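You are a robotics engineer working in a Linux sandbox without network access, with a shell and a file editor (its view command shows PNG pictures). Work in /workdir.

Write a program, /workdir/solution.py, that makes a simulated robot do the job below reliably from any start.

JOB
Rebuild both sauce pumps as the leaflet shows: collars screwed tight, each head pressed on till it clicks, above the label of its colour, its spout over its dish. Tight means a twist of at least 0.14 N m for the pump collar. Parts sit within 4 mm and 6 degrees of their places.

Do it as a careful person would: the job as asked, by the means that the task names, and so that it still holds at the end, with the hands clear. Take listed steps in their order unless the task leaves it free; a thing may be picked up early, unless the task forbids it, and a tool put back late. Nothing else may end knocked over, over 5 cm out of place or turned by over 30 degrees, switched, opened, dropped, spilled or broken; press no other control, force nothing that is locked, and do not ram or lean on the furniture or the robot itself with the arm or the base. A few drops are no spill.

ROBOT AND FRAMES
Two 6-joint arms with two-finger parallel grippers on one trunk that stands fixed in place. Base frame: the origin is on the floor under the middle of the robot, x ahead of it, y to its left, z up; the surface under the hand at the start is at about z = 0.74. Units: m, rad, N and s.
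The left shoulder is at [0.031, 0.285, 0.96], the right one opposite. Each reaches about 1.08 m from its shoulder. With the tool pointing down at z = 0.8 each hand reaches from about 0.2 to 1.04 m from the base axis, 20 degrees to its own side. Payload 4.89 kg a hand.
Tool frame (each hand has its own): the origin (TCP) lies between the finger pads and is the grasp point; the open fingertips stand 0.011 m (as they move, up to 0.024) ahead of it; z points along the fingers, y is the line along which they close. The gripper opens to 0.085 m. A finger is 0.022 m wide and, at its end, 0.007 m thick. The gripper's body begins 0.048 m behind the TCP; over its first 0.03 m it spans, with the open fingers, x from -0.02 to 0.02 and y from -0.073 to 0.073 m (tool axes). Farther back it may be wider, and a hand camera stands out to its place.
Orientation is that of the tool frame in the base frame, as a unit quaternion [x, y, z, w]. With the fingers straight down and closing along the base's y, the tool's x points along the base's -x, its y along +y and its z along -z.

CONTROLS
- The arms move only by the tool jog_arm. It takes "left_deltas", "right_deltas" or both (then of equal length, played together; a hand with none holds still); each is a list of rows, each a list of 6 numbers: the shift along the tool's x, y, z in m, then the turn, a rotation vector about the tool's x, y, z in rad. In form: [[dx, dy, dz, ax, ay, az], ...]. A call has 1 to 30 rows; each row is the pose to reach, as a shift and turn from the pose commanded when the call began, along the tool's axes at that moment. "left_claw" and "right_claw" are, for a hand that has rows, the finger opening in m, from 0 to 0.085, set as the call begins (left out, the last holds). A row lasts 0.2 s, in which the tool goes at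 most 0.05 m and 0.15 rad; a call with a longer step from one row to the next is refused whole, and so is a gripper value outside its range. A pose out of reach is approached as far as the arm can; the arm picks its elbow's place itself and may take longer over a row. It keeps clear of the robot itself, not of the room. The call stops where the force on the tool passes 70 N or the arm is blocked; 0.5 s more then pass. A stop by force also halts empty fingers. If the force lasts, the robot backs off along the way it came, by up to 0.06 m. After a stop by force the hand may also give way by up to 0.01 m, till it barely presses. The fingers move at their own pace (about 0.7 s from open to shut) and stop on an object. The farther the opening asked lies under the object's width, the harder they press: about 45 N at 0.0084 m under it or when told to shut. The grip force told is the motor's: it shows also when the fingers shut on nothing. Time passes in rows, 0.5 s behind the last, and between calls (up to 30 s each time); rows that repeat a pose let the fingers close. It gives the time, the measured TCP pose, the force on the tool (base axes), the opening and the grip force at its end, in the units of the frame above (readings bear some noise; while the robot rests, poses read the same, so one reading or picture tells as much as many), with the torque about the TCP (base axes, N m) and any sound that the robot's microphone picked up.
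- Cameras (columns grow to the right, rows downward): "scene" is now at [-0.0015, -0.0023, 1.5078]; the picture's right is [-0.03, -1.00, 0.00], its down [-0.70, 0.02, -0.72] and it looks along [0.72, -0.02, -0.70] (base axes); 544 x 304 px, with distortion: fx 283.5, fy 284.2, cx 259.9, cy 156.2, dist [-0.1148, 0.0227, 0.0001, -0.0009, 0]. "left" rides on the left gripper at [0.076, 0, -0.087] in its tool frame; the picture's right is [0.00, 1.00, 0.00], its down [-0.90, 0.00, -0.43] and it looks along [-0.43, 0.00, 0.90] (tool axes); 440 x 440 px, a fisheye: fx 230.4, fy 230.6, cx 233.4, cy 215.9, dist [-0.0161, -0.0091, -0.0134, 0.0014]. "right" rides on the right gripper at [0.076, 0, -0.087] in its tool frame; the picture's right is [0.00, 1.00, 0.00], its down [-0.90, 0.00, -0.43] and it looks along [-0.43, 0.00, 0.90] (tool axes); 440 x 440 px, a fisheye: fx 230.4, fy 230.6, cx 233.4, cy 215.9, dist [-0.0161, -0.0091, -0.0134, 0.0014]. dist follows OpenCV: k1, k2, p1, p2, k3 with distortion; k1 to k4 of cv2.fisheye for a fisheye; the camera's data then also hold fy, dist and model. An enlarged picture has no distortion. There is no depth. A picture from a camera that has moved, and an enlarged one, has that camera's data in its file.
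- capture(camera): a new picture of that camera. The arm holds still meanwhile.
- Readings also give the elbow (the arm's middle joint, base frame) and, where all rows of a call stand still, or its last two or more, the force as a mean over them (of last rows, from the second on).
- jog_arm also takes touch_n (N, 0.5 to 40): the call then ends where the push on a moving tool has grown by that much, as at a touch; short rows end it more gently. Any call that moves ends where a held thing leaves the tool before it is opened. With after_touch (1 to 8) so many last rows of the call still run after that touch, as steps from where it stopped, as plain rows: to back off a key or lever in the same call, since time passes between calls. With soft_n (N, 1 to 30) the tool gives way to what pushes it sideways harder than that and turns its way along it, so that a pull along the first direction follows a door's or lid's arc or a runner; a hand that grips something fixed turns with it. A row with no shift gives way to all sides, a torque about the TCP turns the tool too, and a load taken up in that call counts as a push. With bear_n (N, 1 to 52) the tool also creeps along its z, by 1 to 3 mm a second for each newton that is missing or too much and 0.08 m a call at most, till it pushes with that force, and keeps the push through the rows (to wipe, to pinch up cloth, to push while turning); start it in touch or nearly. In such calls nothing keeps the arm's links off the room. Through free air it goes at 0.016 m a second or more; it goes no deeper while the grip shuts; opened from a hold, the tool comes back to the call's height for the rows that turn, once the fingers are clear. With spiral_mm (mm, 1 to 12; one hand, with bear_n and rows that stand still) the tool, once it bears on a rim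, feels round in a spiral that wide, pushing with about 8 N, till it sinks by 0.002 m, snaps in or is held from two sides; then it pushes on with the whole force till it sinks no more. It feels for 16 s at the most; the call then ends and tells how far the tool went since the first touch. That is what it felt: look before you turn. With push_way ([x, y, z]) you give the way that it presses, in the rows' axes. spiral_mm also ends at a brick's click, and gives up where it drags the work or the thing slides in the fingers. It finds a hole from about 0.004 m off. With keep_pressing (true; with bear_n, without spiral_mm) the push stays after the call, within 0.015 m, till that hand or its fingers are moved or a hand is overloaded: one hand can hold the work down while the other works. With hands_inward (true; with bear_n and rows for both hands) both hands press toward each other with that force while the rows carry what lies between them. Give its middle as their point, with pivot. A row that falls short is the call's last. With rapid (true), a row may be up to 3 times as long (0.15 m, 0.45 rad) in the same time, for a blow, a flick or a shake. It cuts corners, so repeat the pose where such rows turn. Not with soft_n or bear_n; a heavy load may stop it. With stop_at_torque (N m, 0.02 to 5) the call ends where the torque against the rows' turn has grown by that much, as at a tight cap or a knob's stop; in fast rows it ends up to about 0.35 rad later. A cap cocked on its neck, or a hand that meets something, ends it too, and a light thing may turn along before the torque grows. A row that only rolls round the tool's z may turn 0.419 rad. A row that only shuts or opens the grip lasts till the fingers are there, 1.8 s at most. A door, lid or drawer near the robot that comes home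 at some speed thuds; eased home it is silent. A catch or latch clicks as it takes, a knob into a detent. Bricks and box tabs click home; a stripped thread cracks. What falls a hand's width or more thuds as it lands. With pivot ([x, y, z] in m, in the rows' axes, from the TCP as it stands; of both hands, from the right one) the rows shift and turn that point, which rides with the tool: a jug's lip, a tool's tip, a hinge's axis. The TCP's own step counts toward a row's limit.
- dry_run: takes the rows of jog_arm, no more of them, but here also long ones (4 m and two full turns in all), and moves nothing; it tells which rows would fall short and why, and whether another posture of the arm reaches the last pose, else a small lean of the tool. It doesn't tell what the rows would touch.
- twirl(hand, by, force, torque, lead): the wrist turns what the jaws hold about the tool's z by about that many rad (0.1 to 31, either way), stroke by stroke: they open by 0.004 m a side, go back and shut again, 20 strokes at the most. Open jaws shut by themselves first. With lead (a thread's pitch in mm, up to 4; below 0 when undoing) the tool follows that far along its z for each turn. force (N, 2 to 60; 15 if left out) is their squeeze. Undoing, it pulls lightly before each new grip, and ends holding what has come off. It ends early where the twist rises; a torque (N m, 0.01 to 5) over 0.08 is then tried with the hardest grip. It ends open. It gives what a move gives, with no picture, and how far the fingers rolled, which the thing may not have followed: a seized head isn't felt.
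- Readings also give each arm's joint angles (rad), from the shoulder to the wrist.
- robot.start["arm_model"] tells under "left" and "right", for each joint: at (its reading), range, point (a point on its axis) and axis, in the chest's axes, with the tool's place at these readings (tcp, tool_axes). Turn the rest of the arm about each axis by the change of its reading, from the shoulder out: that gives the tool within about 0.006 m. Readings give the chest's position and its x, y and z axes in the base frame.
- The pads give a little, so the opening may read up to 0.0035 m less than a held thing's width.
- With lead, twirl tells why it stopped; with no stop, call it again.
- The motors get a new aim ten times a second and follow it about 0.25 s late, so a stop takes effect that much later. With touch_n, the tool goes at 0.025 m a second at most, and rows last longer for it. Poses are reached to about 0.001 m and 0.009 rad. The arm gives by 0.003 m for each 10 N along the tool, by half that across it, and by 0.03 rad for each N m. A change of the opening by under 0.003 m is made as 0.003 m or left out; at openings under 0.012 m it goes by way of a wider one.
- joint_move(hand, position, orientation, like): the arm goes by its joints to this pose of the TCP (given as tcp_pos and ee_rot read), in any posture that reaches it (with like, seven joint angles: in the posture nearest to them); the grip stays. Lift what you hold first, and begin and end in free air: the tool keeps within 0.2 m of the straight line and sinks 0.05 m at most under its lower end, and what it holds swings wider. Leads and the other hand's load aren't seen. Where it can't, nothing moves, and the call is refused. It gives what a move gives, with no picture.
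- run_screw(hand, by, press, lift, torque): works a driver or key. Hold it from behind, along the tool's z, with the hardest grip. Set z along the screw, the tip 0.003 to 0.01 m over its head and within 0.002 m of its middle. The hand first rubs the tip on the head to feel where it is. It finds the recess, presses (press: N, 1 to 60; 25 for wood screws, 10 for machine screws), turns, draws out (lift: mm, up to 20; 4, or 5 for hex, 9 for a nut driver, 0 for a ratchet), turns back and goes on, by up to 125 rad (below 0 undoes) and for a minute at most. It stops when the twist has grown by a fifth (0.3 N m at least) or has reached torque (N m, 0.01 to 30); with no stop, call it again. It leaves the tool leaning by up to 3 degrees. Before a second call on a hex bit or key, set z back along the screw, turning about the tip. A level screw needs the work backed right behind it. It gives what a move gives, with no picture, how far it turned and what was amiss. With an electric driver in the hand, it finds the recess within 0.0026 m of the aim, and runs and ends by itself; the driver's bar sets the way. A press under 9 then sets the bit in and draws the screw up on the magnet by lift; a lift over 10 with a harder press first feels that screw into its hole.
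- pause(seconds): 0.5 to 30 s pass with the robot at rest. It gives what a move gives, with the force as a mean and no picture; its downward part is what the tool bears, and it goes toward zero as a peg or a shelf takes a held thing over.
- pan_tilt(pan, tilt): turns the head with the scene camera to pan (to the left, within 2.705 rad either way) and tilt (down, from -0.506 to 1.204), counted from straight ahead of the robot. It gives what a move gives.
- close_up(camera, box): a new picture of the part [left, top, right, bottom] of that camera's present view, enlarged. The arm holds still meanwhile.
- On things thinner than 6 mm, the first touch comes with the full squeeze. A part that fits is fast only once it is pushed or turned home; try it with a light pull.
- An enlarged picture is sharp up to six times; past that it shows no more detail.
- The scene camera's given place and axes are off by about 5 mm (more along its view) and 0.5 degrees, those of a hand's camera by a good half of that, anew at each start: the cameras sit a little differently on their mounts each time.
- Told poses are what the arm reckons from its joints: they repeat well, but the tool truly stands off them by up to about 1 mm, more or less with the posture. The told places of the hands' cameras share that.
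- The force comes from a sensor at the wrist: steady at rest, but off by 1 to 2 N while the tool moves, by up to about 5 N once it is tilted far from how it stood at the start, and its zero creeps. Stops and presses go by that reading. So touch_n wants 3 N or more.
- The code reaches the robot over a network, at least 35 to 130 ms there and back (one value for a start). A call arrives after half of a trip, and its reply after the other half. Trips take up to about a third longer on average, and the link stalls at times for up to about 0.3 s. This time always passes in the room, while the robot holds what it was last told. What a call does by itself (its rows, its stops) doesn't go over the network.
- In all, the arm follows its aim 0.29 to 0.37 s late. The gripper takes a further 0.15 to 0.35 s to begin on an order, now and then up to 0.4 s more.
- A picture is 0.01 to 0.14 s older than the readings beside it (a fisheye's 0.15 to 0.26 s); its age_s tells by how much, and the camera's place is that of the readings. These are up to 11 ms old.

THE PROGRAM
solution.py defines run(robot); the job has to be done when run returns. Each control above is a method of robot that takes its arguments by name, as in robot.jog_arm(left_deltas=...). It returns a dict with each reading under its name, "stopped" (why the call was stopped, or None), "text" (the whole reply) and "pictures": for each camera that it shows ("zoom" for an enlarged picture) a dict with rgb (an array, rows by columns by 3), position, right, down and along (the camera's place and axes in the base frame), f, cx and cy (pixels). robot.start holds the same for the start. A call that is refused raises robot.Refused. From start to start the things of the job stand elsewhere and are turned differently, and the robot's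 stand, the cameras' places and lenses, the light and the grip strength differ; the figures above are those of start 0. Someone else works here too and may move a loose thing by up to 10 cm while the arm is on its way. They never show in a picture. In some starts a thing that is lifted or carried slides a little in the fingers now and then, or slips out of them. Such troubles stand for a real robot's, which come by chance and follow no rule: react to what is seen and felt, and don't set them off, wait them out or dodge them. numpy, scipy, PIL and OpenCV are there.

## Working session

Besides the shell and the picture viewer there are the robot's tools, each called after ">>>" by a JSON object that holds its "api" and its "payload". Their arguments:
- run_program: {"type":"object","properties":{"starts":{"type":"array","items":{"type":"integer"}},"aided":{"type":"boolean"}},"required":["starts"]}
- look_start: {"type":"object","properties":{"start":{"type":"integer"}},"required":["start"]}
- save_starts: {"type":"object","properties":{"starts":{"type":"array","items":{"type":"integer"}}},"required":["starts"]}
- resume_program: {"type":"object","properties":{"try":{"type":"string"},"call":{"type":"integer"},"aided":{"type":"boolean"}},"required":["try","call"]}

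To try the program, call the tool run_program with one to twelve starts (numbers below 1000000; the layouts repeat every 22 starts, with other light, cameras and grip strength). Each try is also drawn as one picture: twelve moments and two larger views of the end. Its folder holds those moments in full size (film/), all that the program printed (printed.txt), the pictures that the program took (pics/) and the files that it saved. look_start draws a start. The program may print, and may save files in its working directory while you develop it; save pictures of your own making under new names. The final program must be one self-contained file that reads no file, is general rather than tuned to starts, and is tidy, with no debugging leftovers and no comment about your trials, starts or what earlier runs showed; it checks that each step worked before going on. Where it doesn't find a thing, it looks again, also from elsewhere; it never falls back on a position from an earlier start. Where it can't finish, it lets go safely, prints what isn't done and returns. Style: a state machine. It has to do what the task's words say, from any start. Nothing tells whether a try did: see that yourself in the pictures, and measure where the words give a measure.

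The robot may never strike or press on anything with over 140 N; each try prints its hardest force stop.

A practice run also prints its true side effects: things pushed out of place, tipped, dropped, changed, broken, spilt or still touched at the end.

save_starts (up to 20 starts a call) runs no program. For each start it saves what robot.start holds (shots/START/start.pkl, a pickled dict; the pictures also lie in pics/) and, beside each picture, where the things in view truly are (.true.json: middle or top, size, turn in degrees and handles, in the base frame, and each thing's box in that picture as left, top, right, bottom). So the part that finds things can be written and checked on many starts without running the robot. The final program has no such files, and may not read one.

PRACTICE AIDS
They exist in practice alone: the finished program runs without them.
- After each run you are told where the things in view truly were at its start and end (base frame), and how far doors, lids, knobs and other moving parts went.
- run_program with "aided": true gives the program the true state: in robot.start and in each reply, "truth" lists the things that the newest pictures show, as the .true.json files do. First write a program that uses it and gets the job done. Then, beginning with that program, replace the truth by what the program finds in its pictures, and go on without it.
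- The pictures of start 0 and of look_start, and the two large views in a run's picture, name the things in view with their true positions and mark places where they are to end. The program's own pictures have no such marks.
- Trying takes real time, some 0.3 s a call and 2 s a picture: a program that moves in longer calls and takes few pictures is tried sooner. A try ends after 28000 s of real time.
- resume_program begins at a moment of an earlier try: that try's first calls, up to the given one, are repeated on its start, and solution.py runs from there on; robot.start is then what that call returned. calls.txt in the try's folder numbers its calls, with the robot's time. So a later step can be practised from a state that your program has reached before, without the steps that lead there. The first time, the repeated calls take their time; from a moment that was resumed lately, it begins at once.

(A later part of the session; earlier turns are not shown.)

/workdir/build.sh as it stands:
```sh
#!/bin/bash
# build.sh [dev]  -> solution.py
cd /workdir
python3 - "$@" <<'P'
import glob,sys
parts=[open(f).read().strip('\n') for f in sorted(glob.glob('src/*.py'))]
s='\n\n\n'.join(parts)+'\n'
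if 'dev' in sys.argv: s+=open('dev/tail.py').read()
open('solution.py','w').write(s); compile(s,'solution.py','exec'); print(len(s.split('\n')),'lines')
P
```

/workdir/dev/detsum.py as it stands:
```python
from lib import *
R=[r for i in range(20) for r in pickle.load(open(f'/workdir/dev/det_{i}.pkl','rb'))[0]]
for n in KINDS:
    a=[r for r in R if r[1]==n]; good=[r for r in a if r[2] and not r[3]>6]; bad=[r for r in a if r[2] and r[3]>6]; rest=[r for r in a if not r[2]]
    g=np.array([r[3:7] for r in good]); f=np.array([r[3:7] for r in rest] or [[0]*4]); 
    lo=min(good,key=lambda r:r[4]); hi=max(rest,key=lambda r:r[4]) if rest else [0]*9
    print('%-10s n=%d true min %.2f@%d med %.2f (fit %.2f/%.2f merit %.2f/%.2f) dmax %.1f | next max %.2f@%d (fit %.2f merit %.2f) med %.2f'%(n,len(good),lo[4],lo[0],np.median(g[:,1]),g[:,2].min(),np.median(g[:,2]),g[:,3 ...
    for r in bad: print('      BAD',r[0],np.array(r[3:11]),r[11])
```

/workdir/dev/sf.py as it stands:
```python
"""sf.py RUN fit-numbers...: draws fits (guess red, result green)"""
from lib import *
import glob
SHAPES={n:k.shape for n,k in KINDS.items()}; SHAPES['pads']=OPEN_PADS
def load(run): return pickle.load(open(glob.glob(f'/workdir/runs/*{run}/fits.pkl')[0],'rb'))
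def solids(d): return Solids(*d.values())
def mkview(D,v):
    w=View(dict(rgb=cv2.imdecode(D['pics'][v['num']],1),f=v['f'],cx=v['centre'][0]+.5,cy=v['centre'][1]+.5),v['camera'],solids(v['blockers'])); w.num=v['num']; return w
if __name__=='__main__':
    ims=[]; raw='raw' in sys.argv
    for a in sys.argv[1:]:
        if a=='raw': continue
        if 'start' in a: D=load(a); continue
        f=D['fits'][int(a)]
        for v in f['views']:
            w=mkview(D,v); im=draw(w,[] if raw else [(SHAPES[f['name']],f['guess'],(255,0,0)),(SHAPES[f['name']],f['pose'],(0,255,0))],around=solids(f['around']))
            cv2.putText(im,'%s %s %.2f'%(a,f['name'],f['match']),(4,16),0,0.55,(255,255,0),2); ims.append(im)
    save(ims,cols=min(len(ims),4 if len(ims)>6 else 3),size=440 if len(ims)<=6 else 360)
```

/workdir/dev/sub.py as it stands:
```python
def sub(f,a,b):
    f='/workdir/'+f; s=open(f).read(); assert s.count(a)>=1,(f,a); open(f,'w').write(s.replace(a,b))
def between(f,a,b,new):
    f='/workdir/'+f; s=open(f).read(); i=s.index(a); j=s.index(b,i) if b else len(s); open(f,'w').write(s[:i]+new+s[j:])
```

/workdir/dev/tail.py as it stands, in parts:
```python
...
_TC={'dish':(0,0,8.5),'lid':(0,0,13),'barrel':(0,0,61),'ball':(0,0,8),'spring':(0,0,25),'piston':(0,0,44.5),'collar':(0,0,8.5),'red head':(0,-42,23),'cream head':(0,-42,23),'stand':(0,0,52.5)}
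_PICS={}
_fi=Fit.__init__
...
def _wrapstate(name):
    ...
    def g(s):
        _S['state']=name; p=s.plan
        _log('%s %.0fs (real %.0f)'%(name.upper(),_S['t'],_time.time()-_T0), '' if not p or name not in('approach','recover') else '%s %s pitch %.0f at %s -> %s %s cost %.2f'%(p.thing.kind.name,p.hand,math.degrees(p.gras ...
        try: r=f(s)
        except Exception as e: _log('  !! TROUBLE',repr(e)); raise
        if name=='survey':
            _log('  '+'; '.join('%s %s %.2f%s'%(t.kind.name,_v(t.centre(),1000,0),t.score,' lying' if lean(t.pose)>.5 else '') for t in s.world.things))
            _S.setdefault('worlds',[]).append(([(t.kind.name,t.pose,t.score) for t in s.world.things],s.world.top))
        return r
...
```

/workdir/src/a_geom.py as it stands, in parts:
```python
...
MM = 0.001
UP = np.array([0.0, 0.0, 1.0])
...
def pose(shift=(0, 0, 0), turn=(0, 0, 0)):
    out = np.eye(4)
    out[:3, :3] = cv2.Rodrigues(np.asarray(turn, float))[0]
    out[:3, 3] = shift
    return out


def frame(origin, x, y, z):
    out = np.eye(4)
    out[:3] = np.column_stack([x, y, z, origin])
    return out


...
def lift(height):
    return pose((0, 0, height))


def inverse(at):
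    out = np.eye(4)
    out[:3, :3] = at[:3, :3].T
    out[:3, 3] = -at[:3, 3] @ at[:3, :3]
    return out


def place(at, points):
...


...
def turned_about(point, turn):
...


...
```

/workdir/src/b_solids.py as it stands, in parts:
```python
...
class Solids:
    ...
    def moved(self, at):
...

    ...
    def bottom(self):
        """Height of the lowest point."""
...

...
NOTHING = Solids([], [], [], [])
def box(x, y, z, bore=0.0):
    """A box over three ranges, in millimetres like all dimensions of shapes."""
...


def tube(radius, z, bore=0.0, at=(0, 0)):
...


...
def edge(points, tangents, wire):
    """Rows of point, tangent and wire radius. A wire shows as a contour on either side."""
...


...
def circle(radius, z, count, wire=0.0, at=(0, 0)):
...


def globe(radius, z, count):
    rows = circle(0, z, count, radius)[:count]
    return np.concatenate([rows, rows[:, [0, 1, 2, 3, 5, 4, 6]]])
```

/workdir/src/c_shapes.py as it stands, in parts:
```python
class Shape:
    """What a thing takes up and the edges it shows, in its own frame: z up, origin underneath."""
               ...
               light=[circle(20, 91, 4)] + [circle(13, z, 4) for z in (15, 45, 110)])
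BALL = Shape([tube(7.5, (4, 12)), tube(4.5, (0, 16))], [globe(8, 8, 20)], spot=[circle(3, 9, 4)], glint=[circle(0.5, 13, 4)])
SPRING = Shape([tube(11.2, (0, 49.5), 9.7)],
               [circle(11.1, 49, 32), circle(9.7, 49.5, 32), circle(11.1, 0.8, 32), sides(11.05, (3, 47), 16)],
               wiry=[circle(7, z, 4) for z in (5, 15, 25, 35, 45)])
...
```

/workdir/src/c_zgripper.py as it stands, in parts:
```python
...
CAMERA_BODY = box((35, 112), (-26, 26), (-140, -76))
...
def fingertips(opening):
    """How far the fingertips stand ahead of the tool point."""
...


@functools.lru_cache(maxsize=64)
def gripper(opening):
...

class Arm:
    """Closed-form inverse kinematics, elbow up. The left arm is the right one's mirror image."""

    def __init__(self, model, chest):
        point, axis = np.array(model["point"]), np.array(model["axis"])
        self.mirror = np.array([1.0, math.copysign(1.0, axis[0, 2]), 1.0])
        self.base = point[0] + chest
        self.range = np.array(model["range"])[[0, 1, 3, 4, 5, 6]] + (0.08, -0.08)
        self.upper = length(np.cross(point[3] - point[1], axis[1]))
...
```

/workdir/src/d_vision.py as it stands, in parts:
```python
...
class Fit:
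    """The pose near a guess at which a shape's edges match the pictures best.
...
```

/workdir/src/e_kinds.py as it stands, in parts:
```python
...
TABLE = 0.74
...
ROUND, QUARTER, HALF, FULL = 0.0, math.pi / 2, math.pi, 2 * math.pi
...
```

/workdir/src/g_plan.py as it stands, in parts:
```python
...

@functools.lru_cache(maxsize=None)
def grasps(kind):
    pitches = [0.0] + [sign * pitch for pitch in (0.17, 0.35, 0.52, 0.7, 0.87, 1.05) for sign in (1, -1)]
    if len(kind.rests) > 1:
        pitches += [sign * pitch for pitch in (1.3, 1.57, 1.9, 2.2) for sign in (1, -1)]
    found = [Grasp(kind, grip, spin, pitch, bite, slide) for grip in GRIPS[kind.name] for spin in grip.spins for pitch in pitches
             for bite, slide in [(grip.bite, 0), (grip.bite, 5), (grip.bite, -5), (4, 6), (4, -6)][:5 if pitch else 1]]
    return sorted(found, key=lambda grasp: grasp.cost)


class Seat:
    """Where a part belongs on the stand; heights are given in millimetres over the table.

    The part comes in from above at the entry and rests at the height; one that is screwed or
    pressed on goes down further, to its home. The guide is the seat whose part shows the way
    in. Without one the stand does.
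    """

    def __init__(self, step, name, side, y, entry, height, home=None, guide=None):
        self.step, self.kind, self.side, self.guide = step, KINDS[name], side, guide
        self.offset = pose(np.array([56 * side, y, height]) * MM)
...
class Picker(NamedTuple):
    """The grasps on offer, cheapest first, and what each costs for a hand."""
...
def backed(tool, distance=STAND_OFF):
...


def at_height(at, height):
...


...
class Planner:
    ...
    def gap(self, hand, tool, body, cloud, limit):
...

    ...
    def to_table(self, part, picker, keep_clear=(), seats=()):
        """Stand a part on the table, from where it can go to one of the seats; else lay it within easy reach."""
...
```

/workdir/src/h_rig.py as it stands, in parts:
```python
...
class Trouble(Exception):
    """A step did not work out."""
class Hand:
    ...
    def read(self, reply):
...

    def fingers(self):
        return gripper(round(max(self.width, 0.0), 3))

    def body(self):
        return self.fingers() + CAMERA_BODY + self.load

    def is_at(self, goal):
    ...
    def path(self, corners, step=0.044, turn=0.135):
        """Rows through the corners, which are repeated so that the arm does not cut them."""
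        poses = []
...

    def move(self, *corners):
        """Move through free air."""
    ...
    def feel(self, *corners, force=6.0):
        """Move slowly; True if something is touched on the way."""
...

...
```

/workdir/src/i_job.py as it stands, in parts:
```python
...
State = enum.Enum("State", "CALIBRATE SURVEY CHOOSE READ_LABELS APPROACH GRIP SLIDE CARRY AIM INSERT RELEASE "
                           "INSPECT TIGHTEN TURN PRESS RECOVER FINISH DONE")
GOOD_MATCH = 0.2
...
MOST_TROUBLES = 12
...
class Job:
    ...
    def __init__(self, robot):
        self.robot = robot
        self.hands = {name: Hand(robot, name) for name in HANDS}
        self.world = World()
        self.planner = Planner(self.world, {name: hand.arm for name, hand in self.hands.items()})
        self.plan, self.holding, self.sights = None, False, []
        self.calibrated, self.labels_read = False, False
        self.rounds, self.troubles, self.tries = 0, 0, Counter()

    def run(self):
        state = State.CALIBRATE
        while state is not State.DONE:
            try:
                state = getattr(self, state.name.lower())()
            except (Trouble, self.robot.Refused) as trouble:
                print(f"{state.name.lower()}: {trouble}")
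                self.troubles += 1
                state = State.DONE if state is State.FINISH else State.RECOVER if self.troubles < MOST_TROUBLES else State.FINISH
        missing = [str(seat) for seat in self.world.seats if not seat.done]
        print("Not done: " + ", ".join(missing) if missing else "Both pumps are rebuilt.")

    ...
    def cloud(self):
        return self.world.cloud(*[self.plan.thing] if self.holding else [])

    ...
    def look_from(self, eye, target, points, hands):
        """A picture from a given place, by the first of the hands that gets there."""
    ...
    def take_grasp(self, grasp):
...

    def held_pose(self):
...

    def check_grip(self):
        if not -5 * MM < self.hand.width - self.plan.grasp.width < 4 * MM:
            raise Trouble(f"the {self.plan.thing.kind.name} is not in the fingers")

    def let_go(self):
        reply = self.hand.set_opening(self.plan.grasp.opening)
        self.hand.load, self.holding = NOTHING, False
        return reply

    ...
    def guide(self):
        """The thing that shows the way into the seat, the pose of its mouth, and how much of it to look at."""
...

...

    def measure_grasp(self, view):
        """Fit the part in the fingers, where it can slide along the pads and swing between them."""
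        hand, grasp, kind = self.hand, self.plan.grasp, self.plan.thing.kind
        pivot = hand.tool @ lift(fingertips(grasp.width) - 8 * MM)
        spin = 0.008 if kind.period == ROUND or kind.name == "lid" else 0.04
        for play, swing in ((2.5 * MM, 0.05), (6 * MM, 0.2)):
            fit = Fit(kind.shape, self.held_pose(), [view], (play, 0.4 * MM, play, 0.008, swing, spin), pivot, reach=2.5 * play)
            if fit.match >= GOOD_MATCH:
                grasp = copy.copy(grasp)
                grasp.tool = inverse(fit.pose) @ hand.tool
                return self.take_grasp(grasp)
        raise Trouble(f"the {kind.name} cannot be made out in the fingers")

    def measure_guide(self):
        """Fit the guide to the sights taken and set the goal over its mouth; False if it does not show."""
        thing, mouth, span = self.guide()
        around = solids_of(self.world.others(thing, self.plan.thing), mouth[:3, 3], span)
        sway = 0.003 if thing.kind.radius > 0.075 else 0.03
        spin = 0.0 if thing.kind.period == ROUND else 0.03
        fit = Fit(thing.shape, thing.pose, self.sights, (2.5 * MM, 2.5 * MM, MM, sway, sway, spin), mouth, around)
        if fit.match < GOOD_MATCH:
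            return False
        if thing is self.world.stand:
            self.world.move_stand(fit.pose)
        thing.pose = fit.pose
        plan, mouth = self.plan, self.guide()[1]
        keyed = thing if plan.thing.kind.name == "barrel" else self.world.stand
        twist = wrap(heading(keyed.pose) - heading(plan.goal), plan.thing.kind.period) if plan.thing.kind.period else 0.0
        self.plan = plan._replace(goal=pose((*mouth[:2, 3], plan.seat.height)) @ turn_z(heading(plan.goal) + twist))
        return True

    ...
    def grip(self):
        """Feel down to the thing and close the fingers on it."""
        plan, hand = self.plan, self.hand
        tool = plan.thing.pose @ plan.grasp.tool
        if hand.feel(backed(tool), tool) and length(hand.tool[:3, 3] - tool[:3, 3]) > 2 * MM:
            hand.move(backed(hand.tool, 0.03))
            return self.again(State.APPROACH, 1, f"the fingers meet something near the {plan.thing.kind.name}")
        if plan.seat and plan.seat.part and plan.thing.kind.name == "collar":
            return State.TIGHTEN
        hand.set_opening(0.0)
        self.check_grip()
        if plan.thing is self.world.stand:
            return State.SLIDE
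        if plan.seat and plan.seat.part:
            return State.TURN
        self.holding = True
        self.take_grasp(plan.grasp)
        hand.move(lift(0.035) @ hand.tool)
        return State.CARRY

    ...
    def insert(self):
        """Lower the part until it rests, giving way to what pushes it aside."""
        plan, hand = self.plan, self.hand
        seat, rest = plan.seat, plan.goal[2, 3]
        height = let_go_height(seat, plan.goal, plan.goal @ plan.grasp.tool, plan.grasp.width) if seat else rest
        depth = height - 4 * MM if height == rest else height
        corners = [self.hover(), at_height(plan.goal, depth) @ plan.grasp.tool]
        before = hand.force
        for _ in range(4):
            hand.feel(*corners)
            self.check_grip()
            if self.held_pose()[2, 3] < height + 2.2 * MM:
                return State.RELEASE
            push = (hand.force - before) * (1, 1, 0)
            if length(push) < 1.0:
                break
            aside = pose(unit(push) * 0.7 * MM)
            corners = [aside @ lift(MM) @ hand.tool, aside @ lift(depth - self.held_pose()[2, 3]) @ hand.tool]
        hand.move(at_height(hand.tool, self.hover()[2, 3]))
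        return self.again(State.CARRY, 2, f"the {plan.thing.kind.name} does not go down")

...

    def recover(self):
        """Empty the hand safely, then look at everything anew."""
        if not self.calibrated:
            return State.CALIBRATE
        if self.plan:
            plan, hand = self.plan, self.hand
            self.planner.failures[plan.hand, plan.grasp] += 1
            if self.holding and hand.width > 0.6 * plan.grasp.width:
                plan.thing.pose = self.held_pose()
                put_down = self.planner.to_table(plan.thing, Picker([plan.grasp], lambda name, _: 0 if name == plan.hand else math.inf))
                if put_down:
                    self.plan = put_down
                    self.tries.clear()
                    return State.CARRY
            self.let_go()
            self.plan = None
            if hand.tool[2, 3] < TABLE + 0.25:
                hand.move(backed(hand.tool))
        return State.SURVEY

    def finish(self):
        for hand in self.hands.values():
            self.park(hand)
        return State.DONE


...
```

View /workdir/pics/m.png

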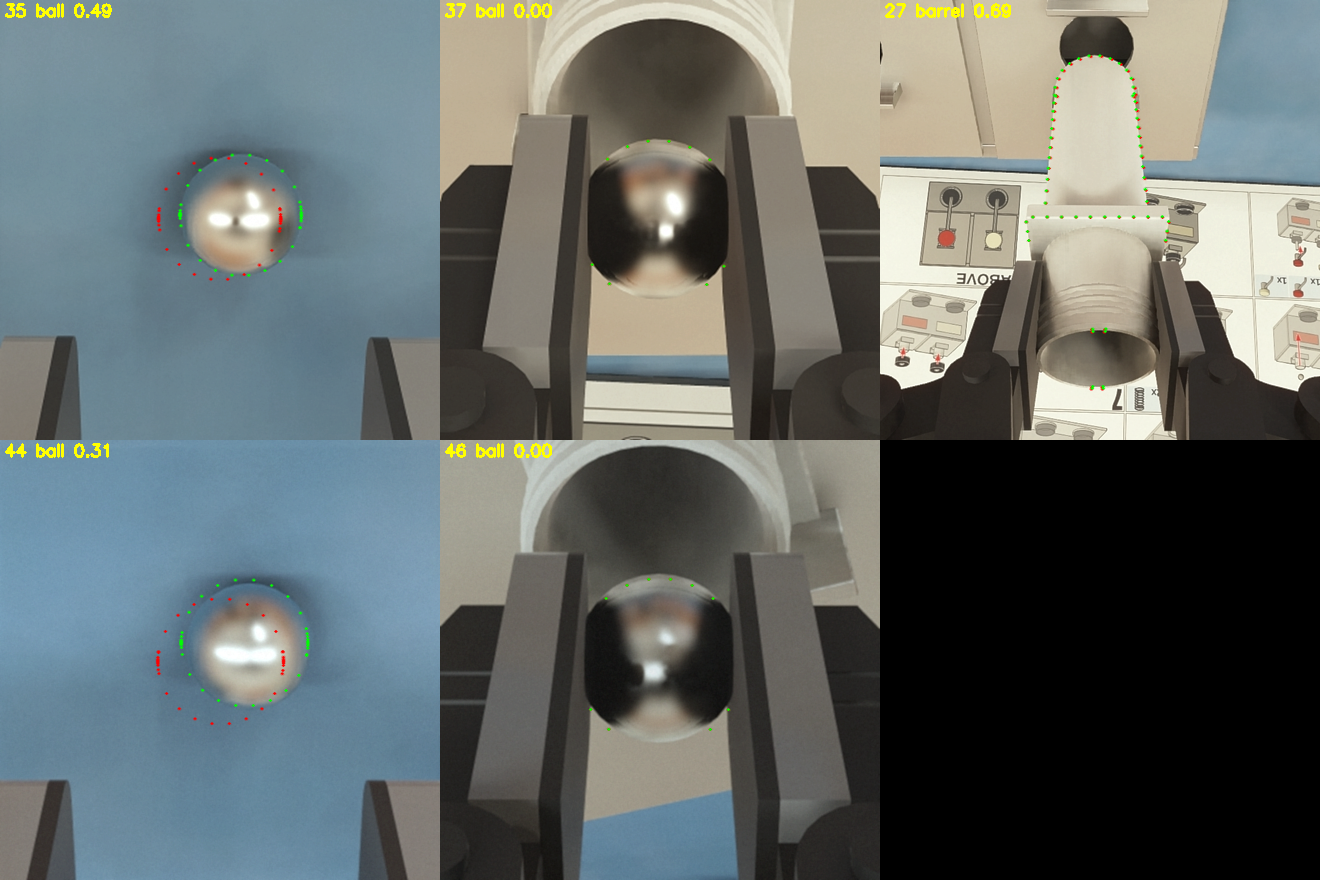

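```bash
cd /workdir && python3 - <<'E'
import sys; sys.path.insert(0,'dev')
from sub import *
between('src/b_solids.py','def globe',None,'''def globe(radius, z, count):
    """A sphere's contour, as wires through its middle in directions that spread evenly."""
    rise, angles = (np.arange(count) + 0.5) / count * 0.6, np.arange(count) * math.pi * (3 - math.sqrt(5))
    flat = np.sqrt(1 - rise ** 2)
    return edge(np.tile((0.0, 0.0, z), (count, 1)), np.column_stack([flat * np.cos(angles), flat * np.sin(angles), rise]), radius)
''')
sub('src/c_shapes.py','BALL = Shape([tube(7.5, (4, 12)), tube(4.5, (0, 16))], [globe(8, 8, 20)],','BALL = Shape([tube(7.2, (4, 12)), tube(4.5, (1.2, 14.8)), tube(1.5, (0, 16))], [globe(8, 8, 34)],')
sub('src/i_job.py','''                return self.take_grasp(grasp)
        raise Trouble(f"the {kind.name} cannot be made out in the fingers")
''','''                self.take_grasp(grasp)
                return
''')
E
./build.sh dev; cat dev/detall.sh; (OMP_NUM_THREADS=1 bash dev/detall.sh > /tmp/det.txt 2>&1 &)
```

```text
1826 lines
(OMP_NUM_THREADS=1 python det.py 0 1 2 3 4 5 6 7 8 9 & OMP_NUM_THREADS=1 python det.py 10 11 12 13 14 15 16 17 18 19; wait) | tail -c 300; echo; python detsum.py
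```

>>> {"api": "run_program", "payload": {"starts": [1,4], "aided": true}}

```text
start 1: the program ran to its end; ended at 500 s after 333 calls; force stops 0; side effects: twin spring hot is still touched; picture: runs/013_start1/film.png
truly, at the start (base frame, m): twin pump stand middle [0.802, -0.141, 0.792], turned -85.0 degrees; pump lid middle [0.864, 0.089, 0.753], turned 79.0 degrees; pump barrel middle [0.997, 0.254, 0.801], turned 33.0 degrees; valve ball middle [0.925, 0.272, 0.748], turned -168.0 degrees; pump spring middle [0.741, 0.199, 0.773], turned -4.0 degrees; pump piston middle [0.635, 0.171, 0.784], turned -14.0 degrees; drip dish middle [0.632, -0.178, 0.748], turned -28.0 degrees; pump lid middle [0.897, -0.375, 0.753], turned 24.0 degrees; pump barrel middle [1.027, -0.426, 0.801], turned -20.0 degrees; valve ball middle [0.793, -0.335, 0.748], turned -150.0 degrees; pump spring middle [0.843, -0.58, 0.765], turned 130.0 degrees; pump piston middle [0.706, -0.582, 0.785], turned 141.0 degrees; drip dish middle [0.629, 0.018, 0.748], turned -167.0 degrees; pump collar middle [0.88, 0.344, 0.748], turned 131.0 degrees; cream pump head middle [0.725, 0.347, 0.763], turned -154.0 degrees; pump collar middle [0.712, -0.342, 0.748], turned -177.0 degrees
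truly, at the end (base frame, m): twin pump stand middle [0.802, -0.141, 0.792], turned -85.0 degrees; pump lid middle [0.843, -0.194, 0.851], turned -85.0 degrees; pump barrel middle [0.843, -0.193, 0.822], turned 4.0 degrees; pump spring middle [0.741, 0.199, 0.773], turned -4.0 degrees; pump piston middle [0.635, 0.171, 0.784], turned -14.0 degrees; drip dish middle [0.741, -0.202, 0.76], turned -38.0 degrees; pump lid middle [0.835, -0.081, 0.851], turned 95.0 degrees; pump barrel middle [0.836, -0.082, 0.822], turned 4.0 degrees; valve ball middle [0.842, -0.193, 0.775], turned -146.0 degrees; pump spring middle [0.447, -0.619, 1.094], turned 140.0 degrees; pump piston middle [0.706, -0.582, 0.785], turned 141.0 degrees; drip dish middle [0.733, -0.091, 0.76], turned 47.0 degrees; pump collar middle [0.88, 0.344, 0.748], turned 131.0 degrees; cream pump head middle [0.725, 0.347, 0.763], turned -154.0 degrees; pump collar middle [0.712, -0.342, 0.748], turned -177.0 degrees; red pump head middle [0.627, -0.37, 0.763], turned 172.0 degrees
aim: the part does not stay put in the fingers
insert: the spring does not go down
insert: the spring does not go down
insert: the spring does not go down
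insert: the spring does not go down
insert: the spring does not go down
insert: the spring does not go down
insert: the spring does not go down
insert: the spring does not go down
insert: the spring does not go down
insert: the spring does not go down
insert: the spring does not go down
Not done: spring of the left pump, spring of the right pump, piston of the left pump, piston of the right pump, collar of the left pump, collar of the right pump, cream head of the left pump, red head of the right pump
sim 500 s, real 484 s, 333 calls, 108 pics

start 4: the program ran to its end; ended at 54 s after 42 calls; force stops 0; side effects: none; picture: runs/013_start4/film.png
truly, at the start (base frame, m): twin pump stand middle [0.844, 0.057, 0.792], turned -80.0 degrees; pump lid middle [0.841, 0.271, 0.753], turned -82.0 degrees; pump barrel middle [0.957, 0.333, 0.801], turned 136.0 degrees; valve ball middle [0.598, 0.316, 0.748], turned -103.0 degrees; pump spring middle [0.781, 0.532, 0.765], turned -51.0 degrees; pump piston middle [0.748, 0.411, 0.792], turned -105.0 degrees; drip dish middle [0.647, 0.07, 0.748], turned 92.0 degrees; pump lid middle [0.818, -0.153, 0.753], turned -88.0 degrees; pump barrel middle [0.697, -0.426, 0.801], turned -29.0 degrees; valve ball middle [0.89, -0.243, 0.756], turned -163.0 degrees; pump spring middle [1.052, -0.294, 0.765], turned -110.0 degrees; pump piston middle [0.888, -0.418, 0.785], turned 70.0 degrees; drip dish middle [0.628, -0.021, 0.748], turned -12.0 degrees; pump collar middle [0.67, 0.22, 0.748], turned 45.0 degrees; cream pump head middle [0.677, 0.332, 0.763], turned 21.0 degrees; pump collar middle [0.64, 0.143, 0.748], turned 74.0 degrees
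truly, at the end (base frame, m): twin pump stand middle [0.844, 0.057, 0.792], turned -80.0 degrees; pump lid middle [0.841, 0.271, 0.753], turned -82.0 degrees; pump barrel middle [0.957, 0.333, 0.801], turned 136.0 degrees; valve ball middle [0.598, 0.316, 0.748], turned -103.0 degrees; pump spring middle [0.781, 0.532, 0.765], turned -51.0 degrees; pump piston middle [0.748, 0.411, 0.792], turned -105.0 degrees; drip dish middle [0.647, 0.07, 0.748], turned 92.0 degrees; pump lid middle [0.818, -0.153, 0.753], turned -88.0 degrees; pump barrel middle [0.697, -0.426, 0.801], turned -29.0 degrees; valve ball middle [0.89, -0.243, 0.756], turned -163.0 degrees; pump spring middle [1.052, -0.294, 0.765], turned -110.0 degrees; pump piston middle [0.888, -0.418, 0.785], turned 70.0 degrees; drip dish middle [0.628, -0.021, 0.748], turned -12.0 degrees; pump collar middle [0.67, 0.22, 0.748], turned 45.0 degrees; cream pump head middle [0.677, 0.332, 0.763], turned 21.0 degrees; pump collar middle [0.64, 0.143, 0.748], turned 74.0 degrees
grip: the left arm was stopped: stopped in row 3 (left hand): the held thing left the tool; the commanded pose is now the measured one
carry: the lid is not in the fingers
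carry: the lid is not in the fingers
carry: the lid is not in the fingers
carry: the lid is not in the fingers
carry: the lid is not in the fingers
carry: the lid is not in the fingers
carry: the lid is not in the fingers
carry: the lid is not in the fingers
carry: the lid is not in the fingers
carry: the lid is not in the fingers
carry: the lid is not in the fingers
Not done: dish of the left pump, dish of the right pump, lid of the left pump, lid of the right pump, barrel of the left pump, barrel of the right pump, ball of the left pump, ball of the right pump, spring of the left pump, spring of the right pump, piston of the left pump, piston of the right pump, collar of the left pump, collar of the right pump, cream head of the left pump, cream head of the right pump
sim 54 s, real 61 s, 42 calls, 25 pics
```

```bash
cd /workdir && sed -n '9,26p' runs/013_start4/log.txt | cut -c1-200; echo; n=$(grep -n "APPROACH.*spring" runs/013_start1/log.txt | head -1 | cut -d: -f1); grep "fit.* ball" runs/013_start1/log.txt | cut -c1-130; sed -n "$n,$((n+42))p" runs/013_start1/log.txt | grep -v "jog_a . n[0-9]* *\[" | cut -c1-170
```

```text
APPROACH 17s (real 38) lid left pitch 0 at [842 271 740] -> None [635 -185 740] cost 0.05
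      #35 32s jog_a l n1 {'left_claw': 0.06} [871.5 619.6 1065.3] F [-0.1 -0.2 -0.1] T [0.01 -0.02 0.00] w60.5  
      #36 37s jog_a r n18  [449.0 -619.2 1118.9] F [0.4 0.0 -0.7] T [-0.01 0.05 0.02] w85.3  
      #37 40s jog_a l n13  [842.1 270.1 825.1] F [0.6 0.8 0.6] T [-0.11 0.09 -0.01] w60.5  
    fit4 lid [38] m0.69 n127 d [-0.5 0.1 -0.2] [-0.5 -0.2 0.0] at [841.4 271.1 0.3] err[0.3 0.2 0.3] yaw 97.9/-82.0 tilt 0.7/0
GRIP 40s (real 50) 
      #39 43s jog_a l n8 {'touch_n': 6.0} [840.8 271.9 774.8] F [0.3 0.3 1.3] T [-0.05 0.06 0.02] w60.5  
      #40 45s jog_a l n1 {'left_claw': 0.0} [840.7 271.8 774.9] F [-0.2 0.5 1.5] T [0.01 -0.03 0.03] w47.9  
      #41 47s jog_a l n3  [841.2 271.8 809.4] F [0.6 0.1 -0.6] T [0.00 0.08 0.00] w37.1 stopped in row 3 (left hand): the held thing left the tool;  
  !! TROUBLE Trouble('the left arm was stopped: stopped in row 3 (left hand): the held thing left the tool; the commanded pose is now the measured one')
RECOVER 47s (real 55) lid left pitch 0 at [841 271 740] -> None [635 -185 740] cost 0.05
CARRY 47s (real 55) 
  !! TROUBLE Trouble('the lid is not in the fingers')
RECOVER 47s (real 55) lid left pitch 0 at [841 272 775] -> None [650 -170 740] cost 0.00
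CARRY 47s (real 55) 
  !! TROUBLE Trouble('the lid is not in the fingers')
RECOVER 47s (real 55) lid left pitch 0 at [841 272 775] -> None [650 -170 740] cost 0.00
CARRY 47s (real 55) 

    fit35 ball [129] m0.57 n68 d [2.8 2.1 -1.2] [0.0 0.0 0.0] at [794.1 -335.3 -0.9] err[1.1 -0.3 -0.9] yaw 0.0/-150.0 tilt 0.0/0
    fit37 ball [136] m0.73 n28 d [1.2 0.1 -1.2] [-0.0 0.1 0.0] at [841.7 -193.3 155.8] err[0.6 -0.2 -0.2] yaw 4.5/-146.0 tilt 0.4/
    fit39 ball [141] m0.57 n68 d [-0.3 0.1 -0.2] [-0.0 -0.0 0.0] at [842.1 -193.1 26.8] err[0.1 -0.2 -0.2] yaw 4.5/-146.0 tilt 0.5
    fit40 ball [145] m0.55 n68 d [3.0 1.6 -0.9] [0.0 0.0 0.0] at [926.3 272.2 -1.9] err[1.3 0.2 -1.9] yaw 0.0/-168.0 tilt 0.0/0
    fit42 ball [152] m0.56 n25 d [-0.5 -0.0 1.1] [0.0 0.1 0.0] at [836.5 -81.9 153.5] err[1.5 -0.8 -2.5] yaw -25.5/166.0 tilt 0.3/
    fit44 ball [157] m0.59 n68 d [0.4 -0.4 0.7] [0.0 0.0 0.0] at [836.0 -81.3 27.7] err[-0.0 0.7 0.7] yaw -25.5/133.0 tilt 0.4/15
APPROACH 281s (real 245) spring right pitch 0 at [844 -579 740] -> spring of the right pump [843 -193 785] cost 0.40
      #161 292s jog_a r n1 {'right_claw': 0.0345} [843.7 -579.5 845.2] F [-1.2 0.2 0.9] T [-0.05 -0.18 -0.02] w35.3  
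    fit45 spring [162] m0.50 n113 d [-0.5 -0.6 1.0] [-0.2 -0.5 -0.0] at [843.4 -579.4 0.8] err[0.1 0.6 0.8] yaw 0.0/130.0 tilt 0.9/0
GRIP 292s (real 253) 
      #163 296s jog_a r n9 {'touch_n': 6.0} [842.7 -579.1 796.7] F [-1.5 0.5 1.6] T [-0.09 -0.21 0.00] w35.3  
      #164 297s jog_a r n1 {'right_claw': 0.0} [842.7 -579.1 796.9] F [-1.3 0.8 1.7] T [-0.13 -0.17 0.00] w22.3  
CARRY 299s (real 258) 
    fit46 barrel [167] m0.52 n89 d [0.2 0.3 0.1] [0.1 0.4 0.0] at [841.6 -192.8 21.6] err[-0.9 0.1 0.6] yaw 4.5/4.0 tilt 1.2/0
AIM 303s (real 264) 
    fit47 spring [169] m0.52 n54 d [-0.0 0.2 0.4] [0.1 -2.1 0.0] at [844.8 -192.9 154.6] err[-0.0 0.6 0.6] yaw 49.7/179.0 tilt 2.1/1
    fit48 barrel [167, 169] m0.48 n141 d [0.1 -0.0 -0.3] [0.0 -0.6 -0.1] at [843.0 -192.7 21.4] err[-0.2 0.1 0.4] yaw 4.4/4.0 tilt 1.8/0
AIM 305s (real 266) 
    fit49 spring [171] m0.51 n54 d [-0.4 0.1 -0.4] [0.1 -2.8 0.0] at [844.1 -191.5 156.1] err[1.1 0.8 1.0] yaw 49.7/179.0 tilt 2.9/3
    fit50 barrel [167, 171] m0.44 n143 d [0.2 0.0 -0.3] [0.0 -0.2 -0.0] at [843.5 -192.6 21.4] err[0.2 0.2 0.3] yaw 4.4/4.0 tilt 3.2/0
AIM 306s (real 268) 
    fit51 spring [173] m0.47 n54 d [1.0 -0.0 0.4] [0.1 -1.9 0.0] at [843.6 -192.7 153.8] err[0.8 1.0 -0.2] yaw 49.2/179.0 tilt 1.9/6
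    fit52 barrel [167, 173] m0.46 n145 d [-0.1 0.0 0.2] [-0.1 0.6 -0.1] at [842.0 -193.0 22.3] err[-0.7 0.0 1.0] yaw 4.3/4.0 tilt 5.5/0
AIM 308s (real 271) 
    fit53 spring [175] m0.44 n53 d [-0.5 -0.1 -0.5] [0.1 -3.4 0.0] at [844.6 -191.6 155.6] err[1.5 1.6 0.5] yaw 49.6/179.0 tilt 3.2/8
    fit54 barrel [167, 175] m0.42 n144 d [0.1 0.1 -0.7] [-0.3 0.1 -0.1] at [841.6 -193.6 23.8] err[-0.9 -0.3 1.9] yaw 4.3/4.0 tilt 9.5/0
AIM 309s (real 273) 
    fit55 spring [177] m0.46 n52 d [1.3 0.1 -0.9] [0.1 2.5 0.0] at [840.6 -194.4 156.4] err[0.3 1.3 1.4] yaw 49.6/179.0 tilt 2.4/11
    fit56 barrel [167, 177] m0.47 n42 d [0.2 -0.5 -2.9] [1.4 -1.0 -0.5] at [842.6 -191.3 27.3] err[-0.6 0.5 3.8] yaw 3.9/4.0 tilt 16.4/0
  !! TROUBLE Trouble('the part does not stay put in the fingers')
RECOVER 311s (real 276) spring right pitch 0 at [843 -579 741] -> spring of the right pump [842 -194 785] cost 0.40
CARRY 311s (real 276) 
AIM 311s (real 276) 
    fit57 spring [179] m0.43 n52 d [0.0 -0.1 -0.6] [0.1 -1.0 0.0] at [650.5 40.8 23.8] err[1.2 0.5 2.8] yaw 44.9/174.0 tilt 1.0/9
INSERT 315s (real 281) 
      #180 318s jog_a r n6 {'touch_n': 6.0} [653.8 41.7 797.7] F [-1.6 0.3 2.8] T [-0.03 -0.31 0.01] w22.3 stopped in row 6 (right hand): the force on the tool changed 
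CARRY 319s (real 285) 
```

```bash
cd /workdir && python3 dev/sf.py 013_start1 45 47 48 39 57 && (cd dev; OMP_NUM_THREADS=1 bash detall.sh > /tmp/det.txt 2>&1 &)
```

```text
(no output)
```

View /workdir/pics/m.png

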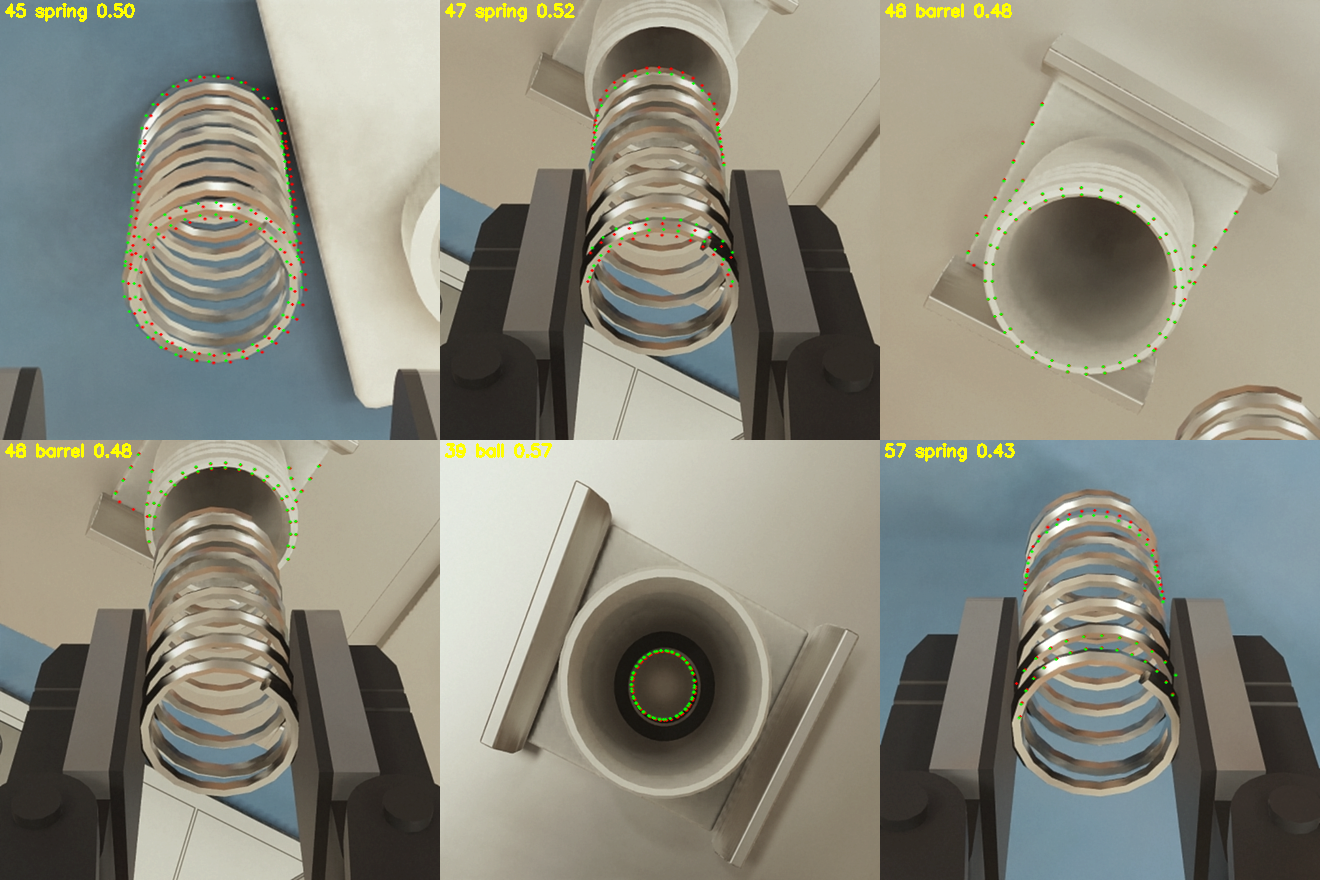

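```bash
cd /workdir && python3 - <<'E'
import sys; sys.path.insert(0,'dev')
from sub import *
between('src/c_zgripper.py','@functools.lru_cache(maxsize=64)','class Arm:','''@functools.lru_cache(maxsize=None)
def fingers(opening):
    """The parts of the hand that its camera sees, in the tool frame."""
    half, tip = opening / 2 / MM, fingertips(opening) / MM
    return sum((box(x, sorted(side * value for value in y), z) for side in (1, -1) for x, y, z in (
        ((-11, 11), (half, half + 7), (tip - 38, tip)),
        ((-8, 8), (half + 7, half + 14), (tip - 38, tip - 5)),
        ((-20, 20), (half + 1, half + 15), (tip - 52, tip - 35)),
        ((-20, 20), (half + 1, 55 + half / 2), (-85, tip - 44)))), box((-20, 20), (-38, 38), (-80, -48)))


@functools.lru_cache(maxsize=None)
def gripper(opening):
    """The hand without its camera, in the tool frame."""
    half, tip = opening / 2 / MM, fingertips(opening) / MM
    links = [box((-20, 20), sorted((side * max(0.0, half / 2 - 4), side * (half + 1))), (-85, tip - 44)) for side in (1, -1)]
    return sum(links, fingers(opening) + tube(44, (-305, -72)) + box((-63, -30), (-28, 28), (-130, -70)))


''')
sub('src/h_rig.py','''    def fingers(self):
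        return gripper(round(max(self.width, 0.0), 3))

    def body(self):
        return self.fingers() + CAMERA_BODY + self.load
''','''    def fingers(self):
        return fingers(round(max(self.width, 0.0), 3))

    def body(self):
        return gripper(round(max(self.width, 0.0), 3)) + CAMERA_BODY + self.load
''')
f='src/i_job.py'
between(f,'    def measure_grasp(self, view):','    def measure_guide(self):','''    def measure_grasp(self, view):
        """Fit the part in the fingers: as it was taken, or else slid along the pads and swung between them."""
        hand, grasp, kind = self.hand, copy.copy(self.plan.grasp), self.plan.thing.kind
        pivot = hand.tool @ lift(fingertips(grasp.width) - 8 * MM)
        spin = 0.008 if kind.period == ROUND or kind.name == "lid" else 0.04
        best, needed = None, GOOD_MATCH
        for play, swing in ((0.7 * MM, 0.004), (2.5 * MM, 0.05), (6 * MM, 0.2)):
            fit = Fit(kind.shape, hand.tool @ inverse(self.taken.tool), [view], (play, 0.3 * MM, play, 0.006, swing, spin),
                      pivot, reach=max(3 * MM, 2.5 * play))
            if fit.match >= needed:
                best, needed = fit, fit.match + 0.08
        if best:
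            grasp.tool = inverse(best.pose) @ hand.tool
            self.take_grasp(grasp)

''')
sub(f,'''        sway = 0.003 if thing.kind.radius > 0.075 else 0.03
        spin = 0.0 if thing.kind.period == ROUND else 0.03
        fit = Fit(thing.shape, thing.pose, self.sights, (2.5 * MM, 2.5 * MM, MM, sway, sway, spin), mouth, around)
''','''        sway = 0.03 if thing.kind.name == "piston" else 0.003
        spin = 0.0 if thing.kind.period == ROUND else 0.03
        guess = turned_about(mouth[:3, 3], between(thing.pose[:3, 2], UP)) @ thing.pose
        guess = at_height(guess, self.plan.seat.guide.height if self.plan.seat.guide else TABLE)
        fit = Fit(thing.shape, guess, self.sights, (2.5 * MM, 2.5 * MM, 0.7 * MM, sway, sway, spin), mouth, around)
''')
sub(f,'''        self.plan, self.holding, self.sights = None, False, []
''','''        self.plan, self.taken, self.sights = None, None, []
''')
sub(f,"[self.plan.thing] if self.holding else []","[self.plan.thing] if self.taken else []")
sub(f,"self.hand.load, self.holding = NOTHING, False","self.hand.load, self.taken = NOTHING, None")
sub(f,"        self.holding = True\n","        self.taken = plan.grasp\n")
sub(f,'''    def check_grip(self):
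        if not -5 * MM < self.hand.width - self.plan.grasp.width < 4 * MM:
''','''    def grips(self):
        return -5 * MM < self.hand.width - self.plan.grasp.width < 4 * MM

    def check_grip(self):
        if not self.grips():
''')
sub(f,"State.DONE if state is State.FINISH else State.RECOVER if self.troubles < MOST_TROUBLES else State.FINISH","State.DONE if state is State.FINISH or self.troubles > 2 * MOST_TROUBLES else State.RECOVER")
between(f,'    def recover(self):','    def finish(self):','''    def recover(self):
        """Empty the hand safely, then look at everything anew or give up."""
        if self.plan:
            plan, hand = self.plan, self.hand
            self.planner.failures[plan.hand, self.taken or plan.grasp] += 1
            hand.read(self.robot.pause(seconds=1.0))
            if self.taken and self.grips():
                self.tries[State.RECOVER] += 1
                if self.tries[State.RECOVER] <= 2:
                    self.tries = Counter({State.RECOVER: self.tries[State.RECOVER]})
                    held = Picker([plan.grasp], lambda name, _: 0.0 if name == plan.hand else math.inf)
                    elsewhere = self.planner.to_table(plan.thing, held) if self.tries[State.RECOVER] > 1 else None
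                    self.plan = elsewhere or plan._replace(goal=plan.thing.pose, seat=None)
                    return State.CARRY
                hand.feel(lift(TABLE - hand.body().moved(hand.tool).bottom()) @ hand.tool, force=4.0)
            self.let_go()
            self.plan = None
            if hand.body().moved(hand.tool).gap(self.cloud(), 0.02) < 0.02:
                hand.move(backed(hand.tool))
        if self.troubles > MOST_TROUBLES:
            return State.FINISH
        return State.SURVEY if self.calibrated else State.CALIBRATE

''')
sub(f,"if self.held_pose()[2, 3] < height + 2.2 * MM:","if self.held_pose()[2, 3] < height + (2.2 * MM if seat else 6 * MM):")
sub('dev/tail.py',"        if name=='survey':\n","""        if name=='inspect' and _EMPTY and p.seat and p.thing.kind.name=='barrel':
            m=p.thing.pose@lift(.122); v=s.look_from(place(m,.13*UP),m[:3,3],place(m,circle(16,0,8)[:,:3]),[s.hand])
            if v: Fit(BALL,p.thing.pose@lift(.006),[v],(MM,MM,MM,.01,.01,0),reach=3*MM); Fit(SPRING,p.thing.pose@lift(.024),[v],(MM,MM,MM,.01,.01,0),reach=3*MM)
        if name=='survey':
""")
sub('dev/tail.py',"_PICS={}","_PICS={}; _EMPTY=True")
E
./build.sh dev; sleep 60; cat /tmp/det.txt
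```

```text
1844 lines
```

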